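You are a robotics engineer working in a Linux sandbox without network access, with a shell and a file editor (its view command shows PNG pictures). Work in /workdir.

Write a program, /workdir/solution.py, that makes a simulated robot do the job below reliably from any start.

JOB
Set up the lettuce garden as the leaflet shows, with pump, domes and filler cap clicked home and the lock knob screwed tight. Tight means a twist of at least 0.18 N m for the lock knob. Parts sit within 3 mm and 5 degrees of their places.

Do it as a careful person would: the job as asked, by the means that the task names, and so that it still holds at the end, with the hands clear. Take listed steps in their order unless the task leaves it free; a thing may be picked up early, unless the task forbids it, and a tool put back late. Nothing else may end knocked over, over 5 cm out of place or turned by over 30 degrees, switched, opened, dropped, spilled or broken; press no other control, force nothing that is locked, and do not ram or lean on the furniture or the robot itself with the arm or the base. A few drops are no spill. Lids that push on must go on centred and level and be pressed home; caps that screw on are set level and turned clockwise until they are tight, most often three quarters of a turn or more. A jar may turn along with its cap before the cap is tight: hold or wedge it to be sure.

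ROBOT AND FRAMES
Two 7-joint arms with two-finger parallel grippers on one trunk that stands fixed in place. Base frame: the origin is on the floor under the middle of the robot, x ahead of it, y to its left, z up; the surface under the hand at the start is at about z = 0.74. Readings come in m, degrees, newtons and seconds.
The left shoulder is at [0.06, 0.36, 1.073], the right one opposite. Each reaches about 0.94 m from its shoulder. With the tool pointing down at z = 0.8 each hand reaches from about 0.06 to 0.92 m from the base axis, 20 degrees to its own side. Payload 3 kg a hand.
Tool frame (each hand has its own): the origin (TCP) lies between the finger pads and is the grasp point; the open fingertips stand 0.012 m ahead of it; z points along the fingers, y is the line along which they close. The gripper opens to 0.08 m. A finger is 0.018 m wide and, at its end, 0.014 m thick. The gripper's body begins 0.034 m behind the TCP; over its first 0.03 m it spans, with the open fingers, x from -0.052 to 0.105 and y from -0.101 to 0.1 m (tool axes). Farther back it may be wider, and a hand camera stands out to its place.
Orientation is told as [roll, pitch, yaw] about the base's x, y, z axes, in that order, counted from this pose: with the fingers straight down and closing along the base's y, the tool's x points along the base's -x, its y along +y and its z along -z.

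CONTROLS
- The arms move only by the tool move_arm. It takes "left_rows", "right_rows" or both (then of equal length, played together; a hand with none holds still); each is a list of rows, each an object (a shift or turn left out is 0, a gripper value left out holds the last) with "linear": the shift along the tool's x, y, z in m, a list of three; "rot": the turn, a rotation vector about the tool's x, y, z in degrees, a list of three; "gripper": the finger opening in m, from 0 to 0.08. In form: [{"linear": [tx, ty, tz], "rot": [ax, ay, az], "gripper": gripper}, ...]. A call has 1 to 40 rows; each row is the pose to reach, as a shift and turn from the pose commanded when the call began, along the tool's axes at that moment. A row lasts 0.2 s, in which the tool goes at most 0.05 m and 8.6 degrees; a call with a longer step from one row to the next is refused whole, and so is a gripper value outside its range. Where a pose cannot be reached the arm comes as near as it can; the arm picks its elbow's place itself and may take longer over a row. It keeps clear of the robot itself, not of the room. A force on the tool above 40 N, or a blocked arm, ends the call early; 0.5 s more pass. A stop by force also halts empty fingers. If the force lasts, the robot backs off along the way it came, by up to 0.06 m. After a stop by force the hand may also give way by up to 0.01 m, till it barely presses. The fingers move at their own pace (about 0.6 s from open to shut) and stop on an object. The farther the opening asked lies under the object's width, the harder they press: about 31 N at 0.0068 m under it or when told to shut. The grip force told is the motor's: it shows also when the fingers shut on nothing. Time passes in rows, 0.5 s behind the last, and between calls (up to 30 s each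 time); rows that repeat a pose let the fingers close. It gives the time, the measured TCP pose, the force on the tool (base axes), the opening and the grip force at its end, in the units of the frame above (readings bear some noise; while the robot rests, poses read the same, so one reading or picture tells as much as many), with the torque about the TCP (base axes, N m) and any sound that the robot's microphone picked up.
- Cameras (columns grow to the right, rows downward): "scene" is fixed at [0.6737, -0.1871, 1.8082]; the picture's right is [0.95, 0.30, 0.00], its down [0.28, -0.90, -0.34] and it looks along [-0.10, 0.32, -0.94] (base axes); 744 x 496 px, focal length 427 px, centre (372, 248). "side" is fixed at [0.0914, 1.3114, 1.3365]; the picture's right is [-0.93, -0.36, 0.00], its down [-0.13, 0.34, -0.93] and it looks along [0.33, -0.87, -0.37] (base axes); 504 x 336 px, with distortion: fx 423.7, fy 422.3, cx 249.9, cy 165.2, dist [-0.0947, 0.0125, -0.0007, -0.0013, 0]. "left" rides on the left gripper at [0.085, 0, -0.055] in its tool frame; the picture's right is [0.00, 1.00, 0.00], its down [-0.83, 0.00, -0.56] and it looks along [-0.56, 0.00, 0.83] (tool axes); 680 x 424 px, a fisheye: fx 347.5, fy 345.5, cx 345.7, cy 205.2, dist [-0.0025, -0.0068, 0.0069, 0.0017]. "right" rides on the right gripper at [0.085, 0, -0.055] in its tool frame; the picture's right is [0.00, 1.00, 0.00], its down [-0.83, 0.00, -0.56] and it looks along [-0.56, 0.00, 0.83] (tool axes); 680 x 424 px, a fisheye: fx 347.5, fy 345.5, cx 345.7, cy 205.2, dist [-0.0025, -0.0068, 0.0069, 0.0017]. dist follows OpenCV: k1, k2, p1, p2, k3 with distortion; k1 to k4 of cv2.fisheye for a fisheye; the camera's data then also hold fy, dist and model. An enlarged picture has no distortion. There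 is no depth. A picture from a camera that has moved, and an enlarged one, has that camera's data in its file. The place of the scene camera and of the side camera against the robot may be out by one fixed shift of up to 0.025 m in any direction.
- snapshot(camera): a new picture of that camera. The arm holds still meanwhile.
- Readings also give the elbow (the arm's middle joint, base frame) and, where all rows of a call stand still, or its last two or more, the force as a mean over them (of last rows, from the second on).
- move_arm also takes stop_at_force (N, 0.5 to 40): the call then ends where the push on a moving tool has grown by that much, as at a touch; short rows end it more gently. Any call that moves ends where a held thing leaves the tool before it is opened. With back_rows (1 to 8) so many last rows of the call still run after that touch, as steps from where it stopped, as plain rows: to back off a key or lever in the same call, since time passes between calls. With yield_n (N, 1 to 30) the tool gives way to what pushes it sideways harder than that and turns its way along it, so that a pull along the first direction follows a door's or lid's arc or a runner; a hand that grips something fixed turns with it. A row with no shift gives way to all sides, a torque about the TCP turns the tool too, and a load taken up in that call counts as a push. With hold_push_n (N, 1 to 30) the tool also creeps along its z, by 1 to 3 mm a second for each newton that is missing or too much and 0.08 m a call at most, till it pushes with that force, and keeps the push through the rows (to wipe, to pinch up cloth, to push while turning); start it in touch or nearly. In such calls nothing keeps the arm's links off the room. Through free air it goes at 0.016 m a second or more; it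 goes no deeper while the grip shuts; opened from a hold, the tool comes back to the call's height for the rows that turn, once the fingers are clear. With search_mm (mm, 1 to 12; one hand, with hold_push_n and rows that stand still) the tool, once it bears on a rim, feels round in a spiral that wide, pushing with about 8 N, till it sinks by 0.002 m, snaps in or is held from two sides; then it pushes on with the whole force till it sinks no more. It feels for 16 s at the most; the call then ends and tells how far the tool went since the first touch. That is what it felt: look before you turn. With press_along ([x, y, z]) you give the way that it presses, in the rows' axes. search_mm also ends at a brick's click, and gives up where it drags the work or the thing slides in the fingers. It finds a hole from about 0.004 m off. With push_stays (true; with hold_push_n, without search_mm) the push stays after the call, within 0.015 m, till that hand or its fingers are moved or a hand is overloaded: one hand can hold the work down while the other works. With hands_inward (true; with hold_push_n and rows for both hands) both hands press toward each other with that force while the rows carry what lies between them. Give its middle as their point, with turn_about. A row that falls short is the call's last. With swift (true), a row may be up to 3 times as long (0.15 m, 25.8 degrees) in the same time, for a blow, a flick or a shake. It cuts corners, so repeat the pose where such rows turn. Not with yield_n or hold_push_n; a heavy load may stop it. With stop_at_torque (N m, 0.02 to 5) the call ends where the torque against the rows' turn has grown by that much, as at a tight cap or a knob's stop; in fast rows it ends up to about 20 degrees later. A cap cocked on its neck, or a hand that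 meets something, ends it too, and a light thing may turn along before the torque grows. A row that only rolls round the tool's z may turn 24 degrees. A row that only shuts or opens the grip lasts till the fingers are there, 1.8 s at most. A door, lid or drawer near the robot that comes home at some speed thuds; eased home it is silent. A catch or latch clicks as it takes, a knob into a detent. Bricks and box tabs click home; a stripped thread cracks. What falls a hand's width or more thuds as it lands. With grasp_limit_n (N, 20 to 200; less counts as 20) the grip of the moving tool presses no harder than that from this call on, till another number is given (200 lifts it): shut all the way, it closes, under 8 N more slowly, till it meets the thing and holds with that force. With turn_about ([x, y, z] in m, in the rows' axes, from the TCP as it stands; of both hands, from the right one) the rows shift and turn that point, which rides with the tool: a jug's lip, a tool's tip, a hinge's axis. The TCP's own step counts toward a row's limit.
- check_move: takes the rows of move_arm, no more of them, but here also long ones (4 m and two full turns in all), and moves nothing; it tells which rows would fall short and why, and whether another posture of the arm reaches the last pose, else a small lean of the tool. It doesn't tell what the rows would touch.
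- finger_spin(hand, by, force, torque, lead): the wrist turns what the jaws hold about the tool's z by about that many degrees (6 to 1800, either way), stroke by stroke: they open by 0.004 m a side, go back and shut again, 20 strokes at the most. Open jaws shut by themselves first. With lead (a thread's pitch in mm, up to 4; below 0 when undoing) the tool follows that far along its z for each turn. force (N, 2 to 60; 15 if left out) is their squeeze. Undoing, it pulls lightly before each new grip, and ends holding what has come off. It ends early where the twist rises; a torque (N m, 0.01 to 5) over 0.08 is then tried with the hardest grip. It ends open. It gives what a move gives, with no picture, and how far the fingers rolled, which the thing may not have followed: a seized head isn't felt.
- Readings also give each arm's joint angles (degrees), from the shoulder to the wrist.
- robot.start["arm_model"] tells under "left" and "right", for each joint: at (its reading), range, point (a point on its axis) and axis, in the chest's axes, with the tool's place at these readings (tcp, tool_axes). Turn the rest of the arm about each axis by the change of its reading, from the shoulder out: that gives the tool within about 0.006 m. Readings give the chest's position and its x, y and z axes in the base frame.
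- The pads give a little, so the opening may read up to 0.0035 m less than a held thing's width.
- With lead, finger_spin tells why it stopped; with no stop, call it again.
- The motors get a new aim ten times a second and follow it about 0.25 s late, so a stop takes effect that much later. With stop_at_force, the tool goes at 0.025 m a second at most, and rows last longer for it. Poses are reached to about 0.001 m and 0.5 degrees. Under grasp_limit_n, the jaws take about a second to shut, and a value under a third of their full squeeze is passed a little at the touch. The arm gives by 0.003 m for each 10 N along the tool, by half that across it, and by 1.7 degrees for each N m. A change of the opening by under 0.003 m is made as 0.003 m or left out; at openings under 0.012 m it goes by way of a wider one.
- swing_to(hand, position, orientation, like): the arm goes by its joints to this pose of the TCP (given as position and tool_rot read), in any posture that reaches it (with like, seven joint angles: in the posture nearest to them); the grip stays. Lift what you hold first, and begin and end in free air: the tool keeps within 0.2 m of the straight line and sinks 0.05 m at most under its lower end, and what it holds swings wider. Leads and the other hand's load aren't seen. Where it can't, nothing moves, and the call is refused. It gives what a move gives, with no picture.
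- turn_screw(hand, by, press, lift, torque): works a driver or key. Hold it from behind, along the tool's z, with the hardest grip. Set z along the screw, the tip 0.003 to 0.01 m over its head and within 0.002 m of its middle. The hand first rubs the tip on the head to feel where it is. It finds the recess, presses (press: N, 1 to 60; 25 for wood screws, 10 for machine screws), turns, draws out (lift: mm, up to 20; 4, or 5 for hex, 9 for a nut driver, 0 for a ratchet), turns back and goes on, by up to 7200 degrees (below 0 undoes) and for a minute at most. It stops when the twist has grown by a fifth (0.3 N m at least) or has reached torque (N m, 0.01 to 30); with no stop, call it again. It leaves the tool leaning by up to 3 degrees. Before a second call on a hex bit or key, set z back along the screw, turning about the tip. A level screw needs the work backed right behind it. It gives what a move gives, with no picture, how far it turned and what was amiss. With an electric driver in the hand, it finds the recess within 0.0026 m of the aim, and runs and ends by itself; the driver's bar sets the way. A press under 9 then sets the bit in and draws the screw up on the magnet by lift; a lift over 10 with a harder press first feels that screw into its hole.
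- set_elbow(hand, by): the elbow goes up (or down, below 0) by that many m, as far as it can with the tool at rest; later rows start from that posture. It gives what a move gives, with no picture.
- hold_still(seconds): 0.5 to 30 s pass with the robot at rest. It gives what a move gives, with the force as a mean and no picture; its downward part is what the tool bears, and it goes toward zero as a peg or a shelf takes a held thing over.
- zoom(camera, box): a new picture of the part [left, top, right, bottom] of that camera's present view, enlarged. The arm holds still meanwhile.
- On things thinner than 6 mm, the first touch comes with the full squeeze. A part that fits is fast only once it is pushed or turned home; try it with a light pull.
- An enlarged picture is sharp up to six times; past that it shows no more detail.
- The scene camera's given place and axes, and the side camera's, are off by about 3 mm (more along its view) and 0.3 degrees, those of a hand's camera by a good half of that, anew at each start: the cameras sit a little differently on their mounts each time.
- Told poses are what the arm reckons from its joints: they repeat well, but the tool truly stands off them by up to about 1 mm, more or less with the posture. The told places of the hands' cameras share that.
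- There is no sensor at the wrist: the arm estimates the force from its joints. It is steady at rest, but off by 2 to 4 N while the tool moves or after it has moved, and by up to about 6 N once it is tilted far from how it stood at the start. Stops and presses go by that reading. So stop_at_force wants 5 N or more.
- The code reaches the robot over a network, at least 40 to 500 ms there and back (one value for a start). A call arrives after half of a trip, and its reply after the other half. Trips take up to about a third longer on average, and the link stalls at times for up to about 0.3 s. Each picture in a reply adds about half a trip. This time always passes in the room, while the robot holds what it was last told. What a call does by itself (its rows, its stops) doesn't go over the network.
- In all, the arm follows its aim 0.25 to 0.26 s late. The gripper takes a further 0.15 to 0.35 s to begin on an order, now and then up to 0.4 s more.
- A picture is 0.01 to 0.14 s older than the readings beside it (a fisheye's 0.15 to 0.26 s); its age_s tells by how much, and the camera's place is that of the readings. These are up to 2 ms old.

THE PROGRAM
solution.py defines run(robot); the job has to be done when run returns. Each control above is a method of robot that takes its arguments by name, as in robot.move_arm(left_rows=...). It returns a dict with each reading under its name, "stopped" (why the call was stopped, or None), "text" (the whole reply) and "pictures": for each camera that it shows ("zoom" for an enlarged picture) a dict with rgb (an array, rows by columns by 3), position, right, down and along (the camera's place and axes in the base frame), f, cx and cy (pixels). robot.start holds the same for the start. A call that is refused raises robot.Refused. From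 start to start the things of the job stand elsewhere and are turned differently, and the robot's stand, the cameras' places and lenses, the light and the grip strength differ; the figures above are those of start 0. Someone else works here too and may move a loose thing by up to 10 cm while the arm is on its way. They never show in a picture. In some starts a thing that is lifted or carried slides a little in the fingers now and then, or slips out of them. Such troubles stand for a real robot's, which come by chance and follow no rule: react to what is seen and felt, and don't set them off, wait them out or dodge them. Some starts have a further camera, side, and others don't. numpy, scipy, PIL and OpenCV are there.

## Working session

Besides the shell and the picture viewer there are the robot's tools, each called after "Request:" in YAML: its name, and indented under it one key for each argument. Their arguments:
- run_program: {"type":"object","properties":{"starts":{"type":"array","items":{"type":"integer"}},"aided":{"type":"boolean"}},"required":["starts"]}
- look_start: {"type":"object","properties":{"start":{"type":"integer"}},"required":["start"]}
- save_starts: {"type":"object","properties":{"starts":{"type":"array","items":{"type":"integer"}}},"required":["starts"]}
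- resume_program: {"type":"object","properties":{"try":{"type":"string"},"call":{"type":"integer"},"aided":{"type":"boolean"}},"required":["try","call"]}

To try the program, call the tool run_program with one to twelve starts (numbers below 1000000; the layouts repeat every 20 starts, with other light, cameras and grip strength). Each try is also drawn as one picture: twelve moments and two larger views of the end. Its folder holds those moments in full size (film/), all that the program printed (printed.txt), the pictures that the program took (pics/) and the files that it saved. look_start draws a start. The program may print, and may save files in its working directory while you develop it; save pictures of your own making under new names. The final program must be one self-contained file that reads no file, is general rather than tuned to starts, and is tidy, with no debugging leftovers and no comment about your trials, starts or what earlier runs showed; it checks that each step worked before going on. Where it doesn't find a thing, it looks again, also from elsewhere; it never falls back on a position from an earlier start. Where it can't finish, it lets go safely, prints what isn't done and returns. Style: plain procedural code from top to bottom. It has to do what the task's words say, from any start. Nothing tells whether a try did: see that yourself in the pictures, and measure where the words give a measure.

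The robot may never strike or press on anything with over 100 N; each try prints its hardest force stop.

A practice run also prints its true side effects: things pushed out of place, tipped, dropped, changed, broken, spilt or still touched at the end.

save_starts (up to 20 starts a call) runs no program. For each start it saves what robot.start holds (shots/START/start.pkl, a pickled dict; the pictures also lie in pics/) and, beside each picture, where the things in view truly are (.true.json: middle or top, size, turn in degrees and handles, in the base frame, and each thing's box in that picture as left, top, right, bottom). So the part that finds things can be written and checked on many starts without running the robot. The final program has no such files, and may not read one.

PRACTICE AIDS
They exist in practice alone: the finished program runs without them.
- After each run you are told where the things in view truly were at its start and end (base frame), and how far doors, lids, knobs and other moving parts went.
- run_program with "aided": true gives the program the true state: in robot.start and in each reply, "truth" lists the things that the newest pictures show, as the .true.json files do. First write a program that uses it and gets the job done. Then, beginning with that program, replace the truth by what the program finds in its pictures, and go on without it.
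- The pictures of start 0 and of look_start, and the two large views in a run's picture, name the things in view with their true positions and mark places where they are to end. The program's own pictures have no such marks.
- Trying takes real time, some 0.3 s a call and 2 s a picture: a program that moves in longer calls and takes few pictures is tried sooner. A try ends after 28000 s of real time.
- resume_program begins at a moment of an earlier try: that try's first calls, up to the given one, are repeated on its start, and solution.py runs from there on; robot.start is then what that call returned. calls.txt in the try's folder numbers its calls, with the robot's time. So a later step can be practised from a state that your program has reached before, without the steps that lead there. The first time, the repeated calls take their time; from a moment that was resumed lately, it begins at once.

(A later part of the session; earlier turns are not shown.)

```bash
cd /workdir && cat src/a_geom.py src/b_parts.py src/c_fit.py
```

```text
"""Sets up the lettuce garden, step by step as the leaflet shows.

Every part is found by fitting a wire model of it to the pictures of the hand cameras. It is then
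gripped, measured again in the fingers, brought over its place, felt into it and checked.
Poses are 4 x 4 matrices in metres; the parts' own shapes are in millimetres.
"""
from itertools import islice
from types import SimpleNamespace as NS

import cv2
import numpy as np
from numpy.linalg import inv, norm
from scipy.ndimage import maximum_filter, median_filter
from scipy.spatial.transform import Rotation

MM = 0.001
UP = np.array([0.0, 0.0, 1.0])
TABLE = 0.740
TRAY = TABLE + 4 * MM
TOOL_DOWN = np.diag([-1.0, 1.0, -1.0])
HANDS = ("left", "right")

state = NS(robot=None, reading=None, heard="", mount={}, pictures=0, cache={}, things=[], load=None, vacant=[], done=[])


class Trouble(Exception):
    """A step went wrong in a way that calls for a fresh look."""


class Impasse(Exception):
    """The job cannot go on."""


# ---------------------------------------------------------------- poses

def frame(position=(0, 0, 0), turn=np.eye(3)):
    pose = np.eye(4)
    pose[:3, :3], pose[:3, 3] = turn, position
    return pose


def spin(vector):
    return Rotation.from_rotvec(vector, degrees=True).as_matrix()


def euler(roll, pitch, yaw):
    return Rotation.from_euler("xyz", [roll, pitch, yaw], degrees=True).as_matrix()


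def upright(position, yaw=0.0):
    return frame(position, spin([0, 0, yaw]))


def offset(x=0.0, y=0.0, z=0.0, yaw=0.0):
    return upright(np.array([x, y, z]) * MM, yaw)


def raised(pose, height):
    return frame(pose[:3, 3] + UP * height, pose[:3, :3])


def nudged(pose, change):
    """The pose shifted by change[:3] mm and turned about its origin by change[3:] degrees."""
    return frame(pose[:3, 3] + np.asarray(change[:3]) * MM, spin(change[3:]) @ pose[:3, :3])


def carry(pose, points):
    return np.asarray(points) @ pose[:3, :3].T + pose[:3, 3]


def unit(vectors):
    return vectors / np.maximum(norm(vectors, axis=-1, keepdims=True), 1e-12)


def heading(vector):
    return np.degrees(np.arctan2(vector[1], vector[0]))


def wrapped(angle):
    return (angle + 180) % 360 - 180


def angle_between(a, b):
    return np.degrees(np.arccos(np.clip(unit(a) @ unit(b), -1, 1)))


def apart(a, b):
    """The level distance between two poses."""
    return norm(a[:2, 3] - b[:2, 3])


# ---------------------------------------------------------------- shapes

def box(low, high, fillet=0.0, trim=1.0, cut=False, drawn=True):
    return NS(form="box", low=np.array(low, float), high=np.array(high, float), fillet=fillet, trim=trim,
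              cut=cut, drawn=drawn)


def block(half_x, half_y, bottom, top, x=0.0, y=0.0, **options):
    return box([x - half_x, y - half_y, bottom], [x + half_x, y + half_y, top], **options)


def lathe(profile, rings, x=0.0, y=0.0, cut=False, ripple=0.0):
    """A round body from (radius, height) pairs; rings are the pairs that show as an edge, ripple is its fluting."""
    return NS(form="lathe", profile=np.array(profile, float), rings=rings, at=np.array([x, y, 0.0]), cut=cut,
              drawn=True, ripple=ripple)


def bore(radius, bottom, top, x=0.0, y=0.0, rings=(1, 2)):
    return lathe([(radius, bottom - 2), (radius, bottom), (radius, top), (radius, top + 2)], rings, x, y, cut=True)


def line(start, end, printed=False):
    return NS(form="line", start=np.array(start, float), end=np.array(end, float), printed=printed)


def rectangle(half_x, half_y, z, x=0.0, y=0.0, trim=1.0):
    return ([line([x - half_x + trim, y + s * half_y, z], [x + half_x - trim, y + s * half_y, z]) for s in (-1, 1)]
            + [line([x + s * half_x, y - half_y + trim, z], [x + s * half_x, y + half_y - trim, z]) for s in (-1, 1)])


RIM = 2.9
BASKET_HOLES = [(-62, -27), (-62, 27), (62, -27), (62, 27)]
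CAP_HOLE, GAUGE_HOLE, SOCKET = (0, -36), (0, 36), (0, 74.1)
SLATS = [first + side * 8.125 * k for first, side in ((30.3, 1), (-33.3, -1)) for k in range(7)]
DOME_TOP = [(18.15 * np.cos(a), 23.8 + 11.9 * np.sin(a)) for a in np.radians(np.arange(0, 90, 14.8))]

SHAPES = {
    "base": [block(105, 60, 0, 84.7, drawn=False), block(102, 57, 4, 95, cut=True, drawn=False),
             *rectangle(105, 60, 84.7, trim=7), *rectangle(105 - RIM, 60 - RIM, 84.7, trim=7),
             *rectangle(105, 60, 0, trim=7),
             line([-94, 52.1, 79], [94, 52.1, 79]), line([-94, -52.1, 79], [94, -52.1, 79]),
             block(14.1, 14.1, 0, 85, *SOCKET), block(9.3, 9.3, 25, 95, *SOCKET, cut=True, drawn=False),
             *rectangle(11.3, 11.3, 85, *SOCKET),
             block(21.6, 16.6, 4.2, 13.7), block(18.6, 13.6, 4, 20, cut=True, drawn=False), *rectangle(18.6, 13.6, 4.4)],
    "deck": [block(101.5, 56.5, -6, 0, trim=6), *[bore(15.4, -6, 0, *hole) for hole in BASKET_HOLES],
             bore(6.12, -6, 0, *GAUGE_HOLE), bore(10.8, -6, 0, *CAP_HOLE), block(21.7, 6, -3, 20, fillet=2.5)],
    "pump": [block(18, 13, 0, 38, fillet=2.9), lathe([(4, 38), (4, 48)], [1])],
    "cap": [lathe([(8.6, 0), (10.3, 2), (10.3, 7), (14.5, 7.01), (14.5, 10), (8, 10.01), (8, 24)], [4, 6])],
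    "gauge": [lathe([(5.8, 0), (5.8, 55), (9.5, 55.01), (9.5, 58.3), (7, 58.31), (7, 80.3), (5, 83.3)], [3])],
    "basket": [lathe([(11.9, 0), (15, 40), (19, 40.01), (19, 52), (15, 52.01), (15, 55)], [3, 5]),
               bore(12.1, 20, 55, rings=[2])],
    "plug": [lathe([(7.3, 0), (8.6, 3), (11.4, 60)], [2])],
    "dome": [lathe([(18.15, 0), *DOME_TOP], [1])],
    "post": [block(9, 9, 2, 200), block(6, 6, 200, 218.5), lathe([(3, 218.5), (3, 230.5)], [1])],
    "hood": [block(100, 45, 0, 11.5, 0, -74.2, fillet=4.5, trim=4), block(11, 37.5, 4, 26.8, 0, -71.3, fillet=4),
             block(16.2, 16.2, 0, 19), block(6.1, 6.1, -2, 25, cut=True, drawn=False), *rectangle(6.1, 6.1, 19),
             block(16, 9, 2, 10, 0, -25, drawn=False),
             *[line([x, -98, 11.5], [x, -50, 11.5], printed=True) for slat in SLATS for x in (slat - 1.8, slat + 1.8)],
             *[line([x - 1, y, 11.5], [x + 1, y, 11.5], printed=True) for x in SLATS for y in (-99.2, -49.2)]],
    "knob": [lathe([(7.3, 0), (7.3, 13.1), (14.7, 13.11), (14.7, 24.5), (13.2, 26)], [3, 4], ripple=0.75)],
}


def depth_in(shape, points):
    """How deep points lie inside a shape; below zero outside it."""
    x, y, z = np.moveaxis(points, -1, 0).astype(np.float32, order="C")
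    depth = np.full_like(x, -1000)
    for piece in shape:
        if piece.form == "box":
            over = [np.maximum(low - along, along - high) + piece.fillet
                    for along, low, high in zip((x, y, z), piece.low.tolist(), piece.high.tolist())]
            outside = np.sqrt(sum(np.maximum(each, 0) ** 2 for each in over))
            inside = piece.fillet - outside - np.minimum(np.maximum(np.maximum(over[0], over[1]), over[2]), 0)
        elif piece.form == "lathe":
            radii, heights = piece.profile.T
            inside = np.interp(z, heights, radii) - np.sqrt((x - piece.at[0]) ** 2 + (y - piece.at[1]) ** 2)
            inside = np.minimum(inside, np.minimum(z - heights[0], heights[-1] - z))
        else:
            continue
        depth = np.minimum(depth, -inside) if piece.cut else np.maximum(depth, inside)
    return depth


def stretch(start, end, step, trim=0.0):
    length = norm(end - start)
    count = max(1, int((length - 2 * trim) / step))
    shares = (trim + (length - 2 * trim) * (np.arange(count) + 0.5) / count) / length
    return start + shares[:, None] * (end - start), np.tile((end - start) / length, (count, 1))


def box_outline(piece, eye, step):
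    corners = (piece.low + piece.fillet, piece.high - piece.fillet)
    for axis in range(3):
        across = [(axis + 1) % 3, (axis + 2) % 3]
        for sides in ((0, 0), (0, 1), (1, 0), (1, 1)):
            start, end = corners[0].copy(), corners[1].copy()
            start[across] = end[across] = [corners[side][k] for side, k in zip(sides, across)]
            if norm(end - start) < 2 * piece.trim + 2:
                continue
            points, ways = stretch(start, end, step, piece.trim)
            if not piece.fillet:
                yield points, ways
                continue
            for sign in (1, -1):
                outward = sign * unit(np.cross(ways, eye - points))
                grazed = (outward[:, across] * (np.array(sides) - 0.5) >= 0).all(1)
                yield (points + outward * piece.fillet)[grazed], ways[grazed]


def lathe_outline(piece, eye, step):
    eye = eye - piece.at
    spans = np.diff(np.vstack([piece.profile[0] * [0, 1], piece.profile, piece.profile[-1] * [0, 1]]), axis=0)
    for index, (radius, z) in enumerate(piece.profile):
        angles = np.linspace(0, 2 * np.pi, max(12, int(6.28 * radius / step)), endpoint=False)
        cos, sin = np.cos(angles), np.sin(angles)
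        below, above = ((eye[0] * cos + eye[1] * sin - radius) * rise > (eye[2] - z) * run
                        for run, rise in spans[index:index + 2])
        shown = ((below != above) & (not piece.cut)) | (index in piece.rings)
        yield (piece.at + np.c_[radius * cos, radius * sin, z + 0 * cos])[shown], np.c_[-sin, cos, 0 * cos][shown]
    for start, end in zip(piece.profile[:-1], piece.profile[1:]):
        if piece.cut or end[1] - start[1] < 0.1:
            continue
        points, ways = stretch(start, end, step)
        cos = (points[:, 0] - (points[:, 1] - eye[2]) * ways[:, 0] / ways[:, 1]) / max(norm(eye[:2]), 1e-6)
        points, ways, cos = points[abs(cos) < 1], ways[abs(cos) < 1], cos[abs(cos) < 1]
        for sign in (1, -1):
            angles = np.arctan2(eye[1], eye[0]) + sign * np.arccos(cos)
            outward = np.c_[np.cos(angles), np.sin(angles)]
            yield piece.at + np.c_[points[:, :1] * outward, points[:, 1]], np.c_[ways[:, :1] * outward, ways[:, 1]]


def outline(shape, eye, step):
    """Points on the edges and silhouettes of a shape as seen from eye, with their directions."""
    runs = []
    for piece in shape:
        if piece.form == "line":
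            runs.append(stretch(piece.start, piece.end, step))
        elif piece.drawn:
            runs += (box_outline if piece.form == "box" else lathe_outline)(piece, eye, step)
    return np.vstack([points for points, _ in runs]), np.vstack([ways for _, ways in runs])


def fingers(width):
    half = width / MM / 2
    return [piece for side in (-1, 1) for piece in (block(9.5, 7, -7, 12, 0, side * (half + 7)),
                                                    block(11, 9, -34, -7, 0, side * (half + 17)))]


HAND_BODY = [block(24, 102, -150, -34), box([0, -20, -100], [106, 20, -36]), box([-52, -18, -100], [0, 18, -38]),
             block(46, 46, -280, -100)]
EYES = [np.array([x, y, 1]) * 1000.0 for x in (-1, 1) for y in (-1, 1)]
HULLS = {kind: np.unique(np.vstack([outline(shape, eye, 6)[0] for eye in EYES]).round(), axis=0) * MM
         for kind, shape in SHAPES.items()}

# ---------------------------------------------------------------- seeing

CACHE_BYTES = 45e6
FINE = (1.5, 1, 0.7, 0.5)
SIGHT_STEPS = np.r_[1:8:1.0, 8:50:3.0, 50:150:5.0]


def project(view, points, camera=None):
    seen = carry(inv(view.camera if camera is None else camera), points)
    return seen[..., :2] / seen[..., 2:] * view.f + view.centre


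def in_picture(view, pixels, margin=6):
    (height, width), columns, rows = view.rgb.shape[:2], pixels[..., 0], pixels[..., 1]
    return (columns > margin) & (columns < width - 1 - margin) & (rows > margin) & (rows < height - 1 - margin)


def pixels_per_mm(view, point):
    return view.f * MM / norm(point - view.camera[:3, 3])


def shrunk(view, scale):
    """The picture at a smaller scale, in tones that make edges in shadow as strong as lit ones."""
    small = cv2.resize(view.rgb.astype(np.float32), None, fx=scale, fy=scale, interpolation=cv2.INTER_AREA)
    return 100 * np.log(small + 25)


def sample(image, pixels):
    return cv2.remap(image, pixels.astype(np.float32), None, cv2.INTER_LINEAR, borderMode=cv2.BORDER_REPLICATE)


def unhidden(view, points, hiding):
    """Which of the points no (shape, pose, margin) in hiding covers in this view."""
    clear = np.ones(len(points), bool)
    toward = unit(view.camera[:3, 3] - points)
    for shape, pose, margin in hiding:
        starts, ways = (points - pose[:3, 3])[clear] @ pose[:3, :3] / MM, toward[clear] @ pose[:3, :3]
        steps = np.maximum(-(starts * ways).sum(1) - 100, 0) + SIGHT_STEPS[:, None]
        sight = starts.T[:, None] + ways.T[:, None] * steps
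        clear[clear] = depth_in(shape, np.moveaxis(sight, 0, -1)).max(0) < margin
    return clear


def visible_outline(view, shape, pose, step, others=()):
    """The outline that neither the fingers nor other (shape, pose) pairs hide, in the shape's axes and in metres."""
    points, ways = outline(shape, carry(inv(pose), view.camera[:3, 3]) / MM, step)
    placed = carry(pose, points * MM)
    shown = abs((unit(view.camera[:3, 3] - placed) * (ways @ pose[:3, :3].T)).sum(1)) < 0.97
    shown[shown] = unhidden(view, placed[shown], [(shape, pose, 0.12), (fingers(view.opening), view.tool, -0.6),
                                                  *[(other, place, -0.6) for other, place in others]])
    return points[shown] * MM, ways[shown]


def edge_maps(view, scale):
    """For eight directions, how clearly an edge runs that way at each pixel, from 0 to 255."""
    tones = cv2.GaussianBlur(shrunk(view, scale), (0, 0), 0.7)
    across, down = (cv2.Sobel(tones, -1, 1 - k, k) / 8 for k in (0, 1))
    angles = np.arange(8, dtype=np.float32) * np.pi / 8
    slopes = np.array([np.sqrt(np.square(down * np.cos(a) - across * np.sin(a)) @ np.ones(3, np.float32)) for a in angles])
    slopes = np.maximum(slopes - np.roll(slopes, 4, axis=0), 0)
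    return np.array([cv2.GaussianBlur(255 * s / (s + 4), (0, 0), 0.8) for s in slopes], np.uint8)


def soft_tones(view, _):
    return cv2.GaussianBlur(shrunk(view, 1), (0, 0), 0.9)


def cached(view, maker, key):
    """maker(view, key), kept while it is among the last few that were asked for."""
    entry = state.cache.pop((view.number, key), None)
    state.cache[view.number, key] = entry = maker(view, key) if entry is None else entry
    while sum(each.nbytes for each in state.cache.values()) > CACHE_BYTES:
        del state.cache[next(iter(state.cache))]
    return entry


def support(view, points, ways, pose, shifts, spacing):
    """How well edges bear out an outline at each of many shifts of its pose, from 0 to 1."""
    if len(points) < 8:
        return np.zeros(len(shifts))
    scale = min(1, 2 * MM / spacing / pixels_per_mm(view, pose[:3, 3]))
    maps = cached(view, edge_maps, 2 ** (np.round(2 * np.log2(scale)) / 2))
    placed = carry(pose, points)
    tangents = project(view, placed + ways @ pose[:3, :3].T * 1e-4) - project(view, placed)
    directions = np.round(np.arctan2(tangents[:, 1], tangents[:, 0]) / (np.pi / 8)).astype(int) % 8
    seen, moves = carry(inv(view.camera), placed), shifts @ view.camera[:3, :3]
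    x, y, z = (np.add.outer(moves[:, k], seen[:, k], dtype=np.float32) for k in range(3))
    columns, rows = (((along / z * view.f + centre + 0.5) * (maps.shape[2] / view.rgb.shape[1])).astype(np.int32)
                     for along, centre in zip((x, y), view.centre.tolist()))
    inside = (columns > 0) & (columns < maps.shape[2] - 1) & (rows > 0) & (rows < maps.shape[1] - 1)
    found = maps.take((directions * maps.shape[1] + rows) * maps.shape[2] + columns, mode="clip") * inside
    return found.sum(1) / 255 / np.maximum(inside.sum(1), 0.7 * len(points))


def nearest_edges(view, points, ways, reach):
    """Looks across an outline for edges, reach pixels each way: their places, normals and strengths."""
    tones = cached(view, soft_tones, "tones")
    pixels = project(view, points)
    tangents = unit(project(view, points + ways * 1e-4) - pixels)
    normals = tangents[:, ::-1] * [-1, 1]
    steps = np.arange(-reach - 2, reach + 3)
    profiles = np.mean([sample(tones, (pixels + tangents * k)[:, None] + normals[:, None] * steps[:, None])
                        for k in (-4, -2, 0, 2, 4)], axis=0)
    slopes = norm(profiles[:, 2:] - profiles[:, :-2], axis=2) / 2
    before, slope, after, steps = slopes[:, :-2], slopes[:, 1:-1], slopes[:, 2:], steps[2:-2]
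    merit = (slope >= before) * (slope > after) * slope / (slope + 5) * np.exp(-(steps / reach) ** 2)
    best = (np.arange(len(points)), merit.argmax(1))
    bend = np.minimum(before[best] - 2 * slope[best] + after[best], -1e-6)
    shifts = steps[best[1]] + np.clip((before[best] - after[best]) / bend / 2, -0.5, 0.5)
    edges = pixels + normals * shifts[:, None]
    ends = sample(tones, edges[:, None] + tangents[:, None] * np.array([[-1.5], [1.5]]))
    strength = np.maximum(slope[best] - norm(ends[:, 0] - ends[:, 1], axis=1) / 2, 0) * (merit[best] > 0)
    return edges, normals, strength ** 2 / (strength ** 2 + 2)


def fit(views, shape, pose, leeway, others=(), reaches=(3, 2, 1.2, 0.7, 0.5), about=None, mount_leeway=(1e-4,) * 6):
    """Fits a shape's pose, and if asked the camera's mount, to the edges in the views.

    leeway tells how far the pose may be off, in mm along and degrees round the axes of about. The
    result's quality is the share of the visible outline that lies on an edge, in the view where that is least.
    """
    def changed(by):
        return about @ nudged(np.eye(4), by[:6]) @ inv(about) @ pose

    about = frame(pose[:3, 3]) if about is None else about
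    mounts = [inv(view.tool) @ view.camera for view in views]
    prior = np.diag(np.r_[leeway, mount_leeway] ** -2.0)
    change, quality = np.zeros(12), 0.0
    for reach in np.maximum(reaches, 2 * getattr(shape[0], "ripple", 0)):
        placed, misses, slopes, weights, bands = changed(change), [], [], [], []
        for view, mount in zip(views, mounts):
            view.camera = view.tool @ nudged(mount, change[6:])
            scale = pixels_per_mm(view, placed[:3, 3])
            points, ways = visible_outline(view, shape, placed, max(0.8, 5 / scale), others)
            inside = in_picture(view, project(view, carry(placed, points)))
            if inside.sum() < 8:
                continue
            points, ways, band = points[inside], ways[inside], max(3, round(reach * scale))
            edges, normals, strengths = nearest_edges(view, carry(placed, points), ways @ placed[:3, :3].T, band)
            tried = np.array([((project(view, carry(changed(x), points), view.tool @ nudged(mount, x[6:]))
                                - edges) * normals).sum(1) for x in change + np.vstack([np.zeros(12), np.eye(12) / 100])])
            misses.append(tried[0])
            slopes.append((tried[1:] - tried[0]).T * 100)
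            weights.append(strengths)
            bands.append(np.full(len(points), max(0.8, band / 3.5, scale / 4.5)))
        if not misses:
            break
        ends = np.cumsum([len(each) for each in misses])[:-1]
        misses, slopes, weights, bands = map(np.concatenate, (misses, slopes, weights, bands))
        step = np.zeros(12)
        for _ in range(8):
            trust = weights / (1 + ((misses + slopes @ step) / bands) ** 2) ** 2
            step = -np.linalg.solve(slopes.T @ (slopes * trust[:, None]) + prior,
                                    slopes.T @ (trust * misses) + prior @ change)
        change += step
        quality = min(map(np.mean, np.split(weights * (abs(misses + slopes @ step) < 1.5 * bands), ends)))
    return NS(pose=changed(change), mount=nudged(mounts[0], change[6:]), quality=quality)
```

```bash
cd /workdir && cat src/d_arm.py src/e_find.py; cat dev/hook.py dev/m_run.py dev/ed.py dev/rep.py dev/mk.sh
```

```text
# ---------------------------------------------------------------- arms

CAMERA = frame([0.085, 0, -0.055], spin([0, -34.2, 0]) @ spin([0, 0, 90]))
WRIST_MIDDLE = {"left": -45.0, "right": 45.0}
WRIST_PLAY = 148.0
ARM_SPAN = 0.703
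ARM_LINKS = np.array([0.3266, 0.3928])
WRIST_OFFSET = 0.088
WRIST = np.array([0, 0, -0.207])


def command(name, **arguments):
    try:
        state.reading = getattr(state.robot, name)(**arguments)
    except state.robot.Refused as refusal:
        raise Trouble(f"the robot refused a call: {refusal}") from None
    state.heard += " ".join(text for text in state.reading["text"].splitlines() if text.startswith("heard"))
    return state.reading


def tool(hand):
    return frame(state.reading[hand + "_position"], euler(*state.reading[hand + "_tool_rot"]) @ TOOL_DOWN)


def opening(hand):
    return state.reading[hand + "_grip_width"]


def pointing_down(position, yaw, pitch=0.0):
    return frame(position, euler(0, pitch, yaw) @ TOOL_DOWN)


def shoulder(hand):
    start = state.robot.start
    return np.array(start["chest position"]) + start["arm_model"][hand]["point"][0]


def bearing(hand, position):
    return heading(position - shoulder(hand))


def wrist_angles(hand, pose):
    """Roll, pitch and yaw of a tool pose, with the yaw unwound into the wrist's range."""
    angles = Rotation.from_matrix(pose[:3, :3] @ TOOL_DOWN).as_euler("xyz", degrees=True)
    middle = bearing(hand, pose[:3, 3]) + WRIST_MIDDLE[hand]
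    angles[2] = middle + wrapped(angles[2] - middle)
    return angles


def overreach(hand, pose):
    """How far the wrist would lie beyond the arm's comfortable span."""
    wrist = carry(pose, WRIST) - shoulder(hand)
    axial = wrist @ pose[:3, 2]
    return np.hypot(axial, norm(wrist - axial * pose[:3, 2]) - WRIST_OFFSET) - ARM_SPAN


def reachable(hand, pose):
    twist = wrist_angles(hand, pose)[2] - bearing(hand, pose[:3, 3]) - WRIST_MIDDLE[hand]
    return overreach(hand, pose) <= 0 and abs(twist) <= WRIST_PLAY


def within_reach(hand, pose):
    """The pose, drawn toward the shoulder as far as is needed to reach it."""
    inward = unit((shoulder(hand) - pose[:3, 3]) * [1, 1, 0])
    while overreach(hand, pose) > 0:
        pose = frame(pose[:3, 3] + inward * 0.004, pose[:3, :3])
    return pose


def row(start, pose):
    step = inv(start) @ pose
    return {"linear": step[:3, 3].tolist(), "rot": Rotation.from_matrix(step[:3, :3]).as_rotvec(degrees=True).tolist()}


def course(hand, start, goal, pace):
    """Poses on the straight way between two poses, eased at both ends, with the wrist turning the way it can go."""
    here, there = wrist_angles(hand, start), wrist_angles(hand, goal)
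    shift, turn = goal[:3, 3] - start[:3, 3], there - here
    count = int(np.ceil(max(norm(shift) / pace, norm(turn) / 7.5, 1)))
    weights = np.r_[0.4, np.ones(count), 0.4] if count > 1 else np.ones(1)
    return [frame(start[:3, 3] + shift * share, euler(*(here + turn * share)) @ TOOL_DOWN)
            for share in np.cumsum(weights) / weights.sum()]


def move(hand, goal, pace=0.04, gripper=None, **options):
    """A straight move, pace metres to a row. Tells why it was stopped, or None."""
    for _ in range(4):
        start = tool(hand)
        poses = course(hand, start, goal, pace)
        poses, rest = (poses, []) if len(poses) <= 24 else (poses[:22], poses[22:])
        rows = [row(start, pose) for pose in poses]
        if gripper is not None:
            rows[0]["gripper"] = gripper
        stopped = command("move_arm", **{hand + "_rows": rows}, **options)["stopped"]
        if stopped or not rest:
            return stopped


def arm_angles(hand, pose):
    """With the elbow straight up: the arm's bearing and the slopes of its two links, in radians."""
    wrist = carry(pose, WRIST) - shoulder(hand)
    out, up = norm(wrist[:2]) - WRIST_OFFSET, wrist[2]
    span = min(np.hypot(out, up), ARM_SPAN)
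    bends = np.arccos((ARM_LINKS ** 2 + span ** 2 - ARM_LINKS[::-1] ** 2) / (2 * ARM_LINKS * span))
    return np.r_[np.arctan2(wrist[1], wrist[0]), np.arctan2(up, out) + bends * [1, -1]]


def arc(hand, start, goal):
    """Poses on the way that a swing takes."""
    ends = [np.r_[arm_angles(hand, pose), wrist_angles(hand, pose)] for pose in (start, goal)]
    for ahead, *slopes, roll, pitch, yaw in np.linspace(*ends, 20):
        out, up = ARM_LINKS @ np.cos(slopes) + WRIST_OFFSET, ARM_LINKS @ np.sin(slopes)
        wrist = shoulder(hand) + [out * np.cos(ahead), out * np.sin(ahead), up]
        yield frame(wrist, euler(roll, pitch, yaw) @ TOOL_DOWN) @ frame(-WRIST)


def swing(hand, goal):
    """Goes by the joints, so that the elbow stays upright and clear of what stands beside the robot."""
    ahead, upper, fore = np.degrees(arm_angles(hand, goal))
    roll, pitch, yaw = wrist_angles(hand, goal)
    side = np.sign(WRIST_MIDDLE[hand])
    like = np.array([side * ahead, 75.4 - upper, 0, 26.7 + upper - fore, 0, 77.9 + fore, side * (ahead - yaw)])
    try:
        return command("swing_to", hand=hand, position=goal[:3, 3].tolist(), like=like.tolist(),
                       orientation=np.array([roll, pitch, wrapped(yaw)]).tolist())["stopped"]
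    except Trouble as refusal:
        note("swing", refusal)
        return move(hand, goal)


def set_fingers(hand, width, **options):
    return command("move_arm", **{hand + "_rows": [{"gripper": width}]}, **options)


def look(hand, points, margin):
    """An enlarged picture from the hand's camera that shows the points and a margin round them."""
    command("hold_still", seconds=0.5)
    lens = state.robot.start["pictures"][hand]
    height, width = lens["rgb"].shape[:2]
    seen = carry(inv(tool(hand) @ CAMERA), np.atleast_2d(points))
    off_axis = np.arctan2(norm(seen[:, :2], axis=1), seen[:, 2])[:, None]
    pixels = [lens["cx"], lens["cy"]] + unit(seen[:, :2]) * off_axis * lens["f"]
    spread = np.arctan(margin / norm(seen, axis=1))[:, None] * lens["f"]
    low, high = (pixels - spread).min(0), (pixels + spread).max(0)
    half = np.clip((high - low).max() / 2, 45, height / 2)
    centre = np.clip((low + high) / 2, half, [width - half, height - half])
    box = [int(edge) for edge in np.r_[centre - half, centre + half]]
    picture = state.robot.zoom(camera=hand, box=box)["pictures"]["zoom"]
    axes = Rotation.from_matrix(np.array([picture["right"], picture["down"], picture["along"]]).T).as_matrix()
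    pose = frame(tool(hand)[:3, 3], axes @ CAMERA[:3, :3].T)
    state.pictures += 1
    return NS(number=state.pictures, tool=pose, camera=pose @ state.mount.get(hand, CAMERA), opening=opening(hand),
              aim=np.atleast_2d(points).mean(0), radius=margin, rgb=picture["rgb"], f=picture["f"],
              centre=np.array([picture["cx"], picture["cy"]]))


def viewpoint(hand, point, distance, yaw, pitch=0.0):
    """The tool pose from which the camera sees a point clear of the fingers."""
    turn = euler(0, pitch, yaw) @ TOOL_DOWN
    sight = turn @ np.array([-0.4, 0, 0.917])
    return within_reach(hand, frame(point - sight * distance - turn @ CAMERA[:3, 3], turn))


# ---------------------------------------------------------------- finding

def ring(radius, z):
    return [(radius * np.cos(a), radius * np.sin(a), z) for a in np.arange(8) * np.pi / 4]


def looks(colours, radius, top, period=0, middle=(0, 0), foot=0, witnesses=0, crisp=0.45):
    """How a standing part looks, in mm and degrees.

    colours tells where which colours show. period is the turn after which the outline repeats (0 if it is round)
    and foot how much of it a holder may hide. witnesses is how many views have to agree on a part that has no
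    colour of its own, and crisp the least quality of a true fit from close by.
    """
    return NS(colours=colours, radius=radius, top=top, period=period, middle=np.array([*middle, 0]) * MM, foot=foot,
              witnesses=witnesses, crisp=crisp)


LOOKS = {
    "base": looks({"pale": ring(40, 85)}, 120, 85, period=180, crisp=0.38),
    "deck": looks({"green": ring(20, 0)}, 115, 20, period=180),
    "hood": looks({"green": ring(6, 27)}, 110, 27, period=180, middle=(0, -74.2)),
    "post": looks({"any": [(0, 0, 100)]}, 20, 231, period=90, foot=32, witnesses=2),
    "cap": looks({"orange": ring(4, 24) + ring(11, 10)}, 15, 24),
    "gauge": looks({"blue": ring(3, 82)}, 10, 84, foot=28),
    "knob": looks({"green": ring(9, 26)}, 15, 26, crisp=0.42),
    "pump": looks({"dark": ring(9, 36)}, 22, 48, period=180),
    "basket": looks({"dark": ring(15, 52)}, 19, 55, foot=12),
    "plug": looks({"brown": ring(9, 55), "leafy": ring(3, 70)}, 12, 70, foot=12, crisp=0.38),
    "dome": looks({"clear": ring(9, 28)}, 18, 36, crisp=0.38),
}
COUNTS = {"basket": 4, "plug": 4, "dome": 4}
FLOORS = {"base": TABLE, "deck": TRAY + 6 * MM}
LARGE = ("base", "deck", "hood")
TELLTALES = {
    "base": [block(14.1, 14.1, 80, 85, *SOCKET), *rectangle(11.3, 11.3, 85, *SOCKET)],
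    "deck": [block(30, 50, -6, 0, drawn=False), bore(6.12, -6, 0, *GAUGE_HOLE), bore(10.8, -6, 0, *CAP_HOLE)],
    "hood": [block(16.2, 16.2, 14, 19), *rectangle(6.1, 6.1, 19)],
}


def ramp(values, none, full):
    return np.clip((values - none) / (full - none), 0, 1).astype(np.float32)


def colour_map(view, colour):
    """How well each pixel matches a colour, from 0 to 1, whatever the light."""
    tones = np.log(cv2.GaussianBlur(view.rgb.astype(np.float32), (0, 0), 1.5) + 10)
    red, green, blue = np.moveaxis(tones, 2, 0)

    def around(channel):
        small = cv2.resize(channel, None, fx=0.125, fy=0.125, interpolation=cv2.INTER_AREA)
        span = 2 * int(min(4.5 * pixels_per_mm(view, view.camera[:3, 3] * [1, 1, 0] + UP * TRAY), 20)) + 1
        return cv2.resize(median_filter(small, span), channel.shape[::-1])

    return {
        "green": lambda: ramp(green - np.maximum(red, blue), 0.08, 0.2),
        "leafy": lambda: ramp(green - blue, 0.15, 0.35) * ramp(green - red, -0.12, -0.02),
        "orange": lambda: ramp(red - green, 0.2, 0.35) * ramp(red - blue, 0.6, 0.85),
        "blue": lambda: ramp(blue - red, 0.2, 0.4) * ramp(green - red, 0.05, 0.2),
        "brown": lambda: ramp(red - blue, 0.05, 0.25) * ramp(np.percentile(red, 75) - red, 0.1, 0.4),
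        "dark": lambda: ramp(np.percentile(blue, 85) - tones.max(2), 0.15, 0.5),
        "pale": lambda: ramp(red - blue, 0.45, 0.3) * ramp((red + blue) / 2 - green, 0.08, 0.04)
                        * ramp(green - np.maximum(red, blue), 0.15, 0.08) * ramp(green, 4.0, 4.4),
        "clear": lambda: ramp(green - red - around(green - red), 0.02, 0.08) * ramp(green - np.maximum(red, blue), 0.2, 0.1),
        "any": lambda: np.ones_like(red),
    }[colour]().astype(np.float16)


def colour_share(view, kind, middles):
    """How well the part's colours show if it stands with its middle at these points, from 0 to 1."""
    def shows(colour, points):
        pixels = project(view, points)
        inside = in_picture(view, pixels)
        columns, rows = (pixels.T * inside).round().astype(int)
        return cached(view, colour_map, colour)[rows, columns].astype(float) * inside

    shares = [sum(shows(colour, middles + mark) for mark in np.array(marks) * MM) / len(marks)
              for colour, marks in LOOKS[kind].colours.items()]
    return np.minimum(shares[0], 3 * shares[-1])


def sketch(shape, spacing):
    """The shape without the printed lines that a search this coarse cannot tell apart."""
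    return [piece for piece in shape if spacing < 1.6 * MM or not getattr(piece, "printed", False)]


def home_in(view, shape, pose, spacing, axes, pivot, turn, others=()):
    """Searches ever more finely round a pose: along the first two axes, and turned about the third."""
    grid = np.array([a * axes[0] + b * axes[1] for a in range(-3, 4) for b in range(-3, 4)])
    while spacing > 0.5 * MM:
        step = max(1.5 * spacing / MM, 7 / pixels_per_mm(view, pivot))
        points, ways = visible_outline(view, sketch(shape, spacing), pose, step, others)
        turned = [frame(pivot, spin(axes[2] * turn * k)) @ frame(-pivot) @ pose for k in (range(-2, 3) if turn else [0])]
        scores = np.array([support(view, points, ways, each, grid * spacing, spacing) for each in turned])
        which, where = np.unravel_index((scores - 0.002 * norm(grid, axis=1)).argmax(), scores.shape)
        pose, pivot = frame(grid[where] * spacing) @ turned[which], pivot + grid[where] * spacing
        spacing, turn = spacing / 2, turn / 2
    return pose


def middle_of(kind, pose):
    return carry(pose, LOOKS[kind].middle)


def half_turned(kind, pose):
    return pose @ upright(2 * LOOKS[kind].middle, 180)


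def holder(kind, pose):
    return [([block(13, 13, 0, LOOKS[kind].foot)], pose)] if LOOKS[kind].foot else []


def sighting(view, kind, pose, spacing, others=()):
    """Pins down a standing part near a pose, and rates how sure that is and how much of it shows."""
    part, shape, foot = LOOKS[kind], SHAPES[kind], holder(kind, pose)
    turn = np.degrees(spacing / MM / part.radius) if part.period else 0
    pose = home_in(view, shape, pose, spacing, np.eye(3), middle_of(kind, pose), turn, [*others, *foot])
    found = fit([view], shape, pose, [2, 2, 0.3, 0.01, 0.01, 2 if part.period else 0.01], [*others, *foot], FINE)
    colour = colour_share(view, kind, middle_of(kind, found.pose)[None])[0]
    whole, _ = visible_outline(view, shape, pose, part.radius / 8, foot)
    shown = carry(pose, whole)
    shown = in_picture(view, project(view, shown)) & unhidden(view, shown, [(s, p, 0) for s, p in others])
    return NS(pose=found.pose, quality=found.quality, score=found.quality * min(1, 0.2 + colour),
              shown=shown.sum() / (len(shown) + 1))


def scan(view, kind, spots, spacing):
    """How well a view bears out a standing part with its middle at each of the spots, and at which yaw."""
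    part, shape = LOOKS[kind], sketch(SHAPES[kind], spacing)
    shares, scores, yaws = colour_share(view, kind, spots), np.zeros(len(spots)), np.zeros(len(spots))
    tiles = np.floor(spots[:, :2] / 0.07) @ [1, 100] * (kind not in LARGE)
    for tile in np.unique(tiles[shares > 0.4]):
        members = np.flatnonzero((tiles == tile) & (shares > 0.4))
        middle = spots[members].mean(0)
        for turns, yaw in enumerate(np.arange(0, max(part.period, 1), 5 if kind in LARGE else 22.5)):
            pose = upright(middle, yaw) @ frame(-part.middle)
            if turns == 0 or kind not in LARGE:
                seen_from = upright([*view.camera[:2, 3], middle[2]]) if kind in LARGE else pose
                points, ways = visible_outline(view, shape, seen_from, 1.5 * spacing / MM)
            rated = support(view, points, ways, pose, spots[members] - middle, spacing) * (1 + shares[members])
            yaws[members[rated > scores[members]]] = yaw
            scores[members] = np.maximum(scores[members], rated)
    return scores, yaws


def hunt(views, kind, floor, known):
    """Yields the likeliest poses of a part that stands at a height, clear of the known things. All views vote."""
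    part = LOOKS[kind]
    spacing = np.clip(part.radius / 6, 2, 7) * MM
    bounds = np.array([view.aim[:2] + side * min(1.2 * view.radius, 0.26) for view in views for side in (-1, 1)])
    lines = map(np.arange, bounds.min(0), bounds.max(0), [spacing] * 2)
    spots = np.stack(np.meshgrid(*lines, floor), axis=-1, dtype=np.float32)[:, :, 0]
    votes, voters, best, yaws, witness = np.zeros((5, *spots.shape[:2]), np.float32)
    for index, view in enumerate(views):
        seen = norm(spots - view.aim, axis=-1) < 1.6 * view.radius
        seen[seen] = in_picture(view, project(view, spots[seen] + UP * min(part.top, 100) * MM), 15)
        scores, turns = np.zeros((2, *seen.shape), np.float32)
        scores[seen], turns[seen] = scan(view, kind, spots[seen], spacing)
        votes, voters = votes + maximum_filter(scores, 3) * seen, voters + seen
        yaws[scores > best], witness[scores > best], best = turns[scores > best], index, np.maximum(scores, best)
    votes = votes / np.maximum(voters + 0.3, part.witnesses) + 0.1 * best
    if part.witnesses:
        votes -= 0.9 * median_filter(votes, 11)
    for thing in known:
        votes[covers(thing, spots)] = 0
    while votes.max() > 0.1:
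        peak = np.unravel_index(votes.argmax(), votes.shape)
        pose = upright(spots[peak], yaws[peak]) @ frame(-part.middle)
        yield sighting(views[int(witness[peak])], kind, pose, spacing).pose
        votes[norm(spots - spots[peak], axis=-1) < min(1.5 * part.radius, 40) * MM] = 0


def covers(thing, points, margin=0.0):
    """Whether points lie within a thing's outline as seen from above."""
    inside = (carry(inv(thing.pose), points) - LOOKS[thing.kind].middle)[..., :2] / MM
    half = {"base": (105, 60), "deck": (101, 56), "hood": (100, 45)}.get(thing.kind)
    if half:
        return (abs(inside) < np.add(half, margin)).all(-1)
    return norm(inside, axis=-1) < LOOKS[thing.kind].radius + margin


def neighbours(things, point, radius=0.1):
    return [(SHAPES[thing.kind], thing.pose) for thing in things if covers(thing, point, radius / MM)]


def rating(views, kind, pose, known):
    """A part at a pose, scored by all views that show the place; proof tells how well its telltale features show."""
    middle = middle_of(kind, pose) + UP * min(LOOKS[kind].top, 100) * MM
    views = [view for view in views if in_picture(view, project(view, middle), 15)]
    checks = [sighting(view, kind, pose, 1.5 * MM, neighbours(known, middle)) for view in views]
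    weights = np.array([check.shown for check in checks]) ** 3
    proof = sum(weight * fit([view], TELLTALES[kind], check.pose, [0.1] * 3 + [0.01] * 3, reaches=(1,)).quality
                for view, check, weight in zip(views, checks, weights) if kind in TELLTALES)
    score = weights @ [check.score for check in checks] / max(weights.sum() + 0.1, LOOKS[kind].witnesses)
    if checks:
        pose = max(checks, key=lambda check: check.score * check.shown).pose
    return NS(kind=kind, pose=pose, host=None, seat=None, sure=True, doubts=0, score=score, proof=proof)


def stocktake(views, kind, floor, count, known, bar=0.42):
    """Up to count standing parts of a kind, clear of the known things, that the views agree on."""
    rated, found = [], []
    for pose in islice(hunt(views, kind, floor, known), 6 if kind in LARGE else 40 if LOOKS[kind].witnesses else 20):
        poses = [pose, half_turned(kind, pose)] if kind in TELLTALES else [pose]
        rated.append(max((rating(views, kind, each, known) for each in poses), key=lambda each: each.proof))
        if sum(each.score > 0.6 for each in rated[:-1]) >= count:
            break
    for thing in sorted(rated, key=lambda each: -each.score):
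        taken = any(covers(other, middle_of(kind, thing.pose), 5) for other in known + found)
        if len(found) < count and thing.score > bar + 0.06 * LOOKS[kind].witnesses and not taken:
            found.append(thing)
    return found

import pickle as _pk, time as _tm, traceback as _tb
np.set_printoptions(precision=2, suppress=True, linewidth=200)
_look, _command = look, command
_dev = NS(n=0, calls=0, tag='', save=True, truth=[], log=open('log.txt', 'w', buffering=1), t0=_tm.time())
def _fmt(x):
    if isinstance(x, (float, np.floating)): return '%.3g' % x
    if isinstance(x, NS): return ' '.join(f'{k}={_fmt(v)}' for k, v in vars(x).items() if not isinstance(v, (np.ndarray, NS, list)))
    if isinstance(x, np.ndarray) and abs(x).max() < 1.3 and x.size == 3 and x[2] > .7 and x[0] > .3: return str(x.round(4).tolist())
    return str(x).replace('\n', ' / ')
def note(*a):
    _dev.log.write(f'#{_dev.calls} v{_dev.n} c{_tm.process_time():.0f} ' + ' '.join(map(_fmt, a)) + '\n')
def _true(t):
    n = t['name'].split()[-1]; c = np.array(t['centre']); T = upright([c[0], c[1], t['foot_top_z'][0]], t['yaw'])
    return n, T @ {'base': offset(0, -14.1), 'deck': offset(0, 0, 6), 'hood': offset(0, 51.2)}.get(n, np.eye(4))
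def err(kind, pose):
    c = [(p, t) for t in _dev.truth for n, p in [_true(t)] if n == kind]
    if not c: return 'err -'
    p, t = min(c, key=lambda x: norm((x[0] - pose)[:3, 3]))
    return 'err %s yaw %.0f tilt %s' % (((pose - p)[:3, 3] / MM).round(1), (heading(pose[:, 0]) - t['yaw'] + 45) % 90 - 45 if LOOKS[kind].period else 0, t['tilt']) if norm((pose - p)[:3, 3]) < .04 else 'err -'
def look(hand, point, radius):
    v = _look(hand, point, radius); _dev.n += 1; v.name = f'v{_dev.n:03d}_{[f.name for f in _tb.extract_stack(limit=3) if not f.name.startswith("look")][-1]}'
    if _dev.save:
        cv2.imwrite(v.name + '.jpg', v.rgb[..., ::-1], [cv2.IMWRITE_JPEG_QUALITY, 95, cv2.IMWRITE_JPEG_SAMPLING_FACTOR, cv2.IMWRITE_JPEG_SAMPLING_FACTOR_444])
        _pk.dump({**{k: x for k, x in vars(v).items() if k != 'rgb'}, 'hand': hand, 'things': state.things, 'load': state.load, 'mounts': state.mount, 'truth': _dev.truth, 'calls': _dev.calls}, open(v.name + '.pkl', 'wb'))
    return v
class _Robot:
    def __init__(s, r): s.r, s.start, s.Refused = r, r.start, r.Refused
    def __getattr__(s, name):
        def call(**kw):
            _dev.calls += 1
            r = getattr(s.r, name)(**kw)
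            if r.get('truth') and name == 'zoom': _dev.truth = r['truth']
            if name != 'zoom':
                h = kw.get('hand') or next((x for x in HANDS if x + '_rows' in kw), None)
                o = {k: (len(v) if k.endswith('rows') else v) for k, v in kw.items() if k != 'press_along'}
                rest = ' / '.join(l for l in r['text'].split('\n') if not l.startswith(('left_', 'right_', 'chest', 'time_s')) and 'joints allow' not in l)
                if h: _dev.log.write(f"   .{_dev.calls} t={r['time_s']} {name} {o} p={r[h+'_position']} r={r[h+'_tool_rot']} F={r[h+'_wrist_force']} M={r[h+'_moment']} w={r[h+'_grip_width']} g={r[h+'_grip_force']} E={r[h+'_elbow']} J={[round(a) for a in r[h+'_joint angles']]} STOP={r['stopped']} | {rest}\n")
            return r
        return call

_run = run
def run(robot):
    _pk.dump({k: v for k, v in robot.start.items() if k != 'pictures'}, open('start.pkl', 'wb'))
    try:
        _run(_Robot(robot))
    except Exception:
        note(_tb.format_exc()); print(_tb.format_exc()[-400:])
    note('real', _tm.time() - _dev.t0, 'calls', _dev.calls)
def sub(f, a, b):
    f = '/workdir/' + f; s = open(f).read(); assert s.count(a) == 1, (s.count(a), a); open(f, 'w').write(s.replace(a, b))
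def between(f, a, z, b):
    f = '/workdir/' + f; s = open(f).read(); i = s.index(a); j = s.index(z, i + 1); open(f, 'w').write(s[:i] + b + s[j:])
"""short report of runs: troubles and outliers"""
import sys, re, glob, os
for d in sys.argv[1:]:
    L = open(d + '/log.txt').read().split('\n'); N = [l for l in L if l and not l.startswith('   .')]
    E = [[float(x) for x in m.group(1).split(',')] for l in L for m in [re.search(r'E=\[([^\]]*)\]', l)] if m]
    q = {}
    for l in N:
        w = l.split()
        if len(w) > 5 and w[3] in ('sight', 'again', 'host', 'placed'): q.setdefault((w[3], w[4]), []).append(float(w[5]))
    low = ' '.join(f'{a}.{k}={min(v):.2f}' for (a, k), v in q.items() if min(v) < (0.33 if k == 'knob' or (a, k) == ('placed', 'plug') else 0.47))
    print('==', os.path.basename(d), N[-1][:60], 'Ey %.3f' % min(e[1] for e in E), 'thud' * any('thud' in l for l in L), low)
    for l in N:
        if 'entry dome' not in l and re.search(r'TROUBLE|SLID|STOPPED|REPLACED|search|seek|swing|Error|survey \{\'|press \w+ 30|lying', l) or l.startswith(' '): print("  ", l[:130])
#!/bin/bash
cd /workdir; cat src/[a-z]_*.py dev/hook.py "$@" > solution.py; python -m py_compile solution.py && wc -l solution.py
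```

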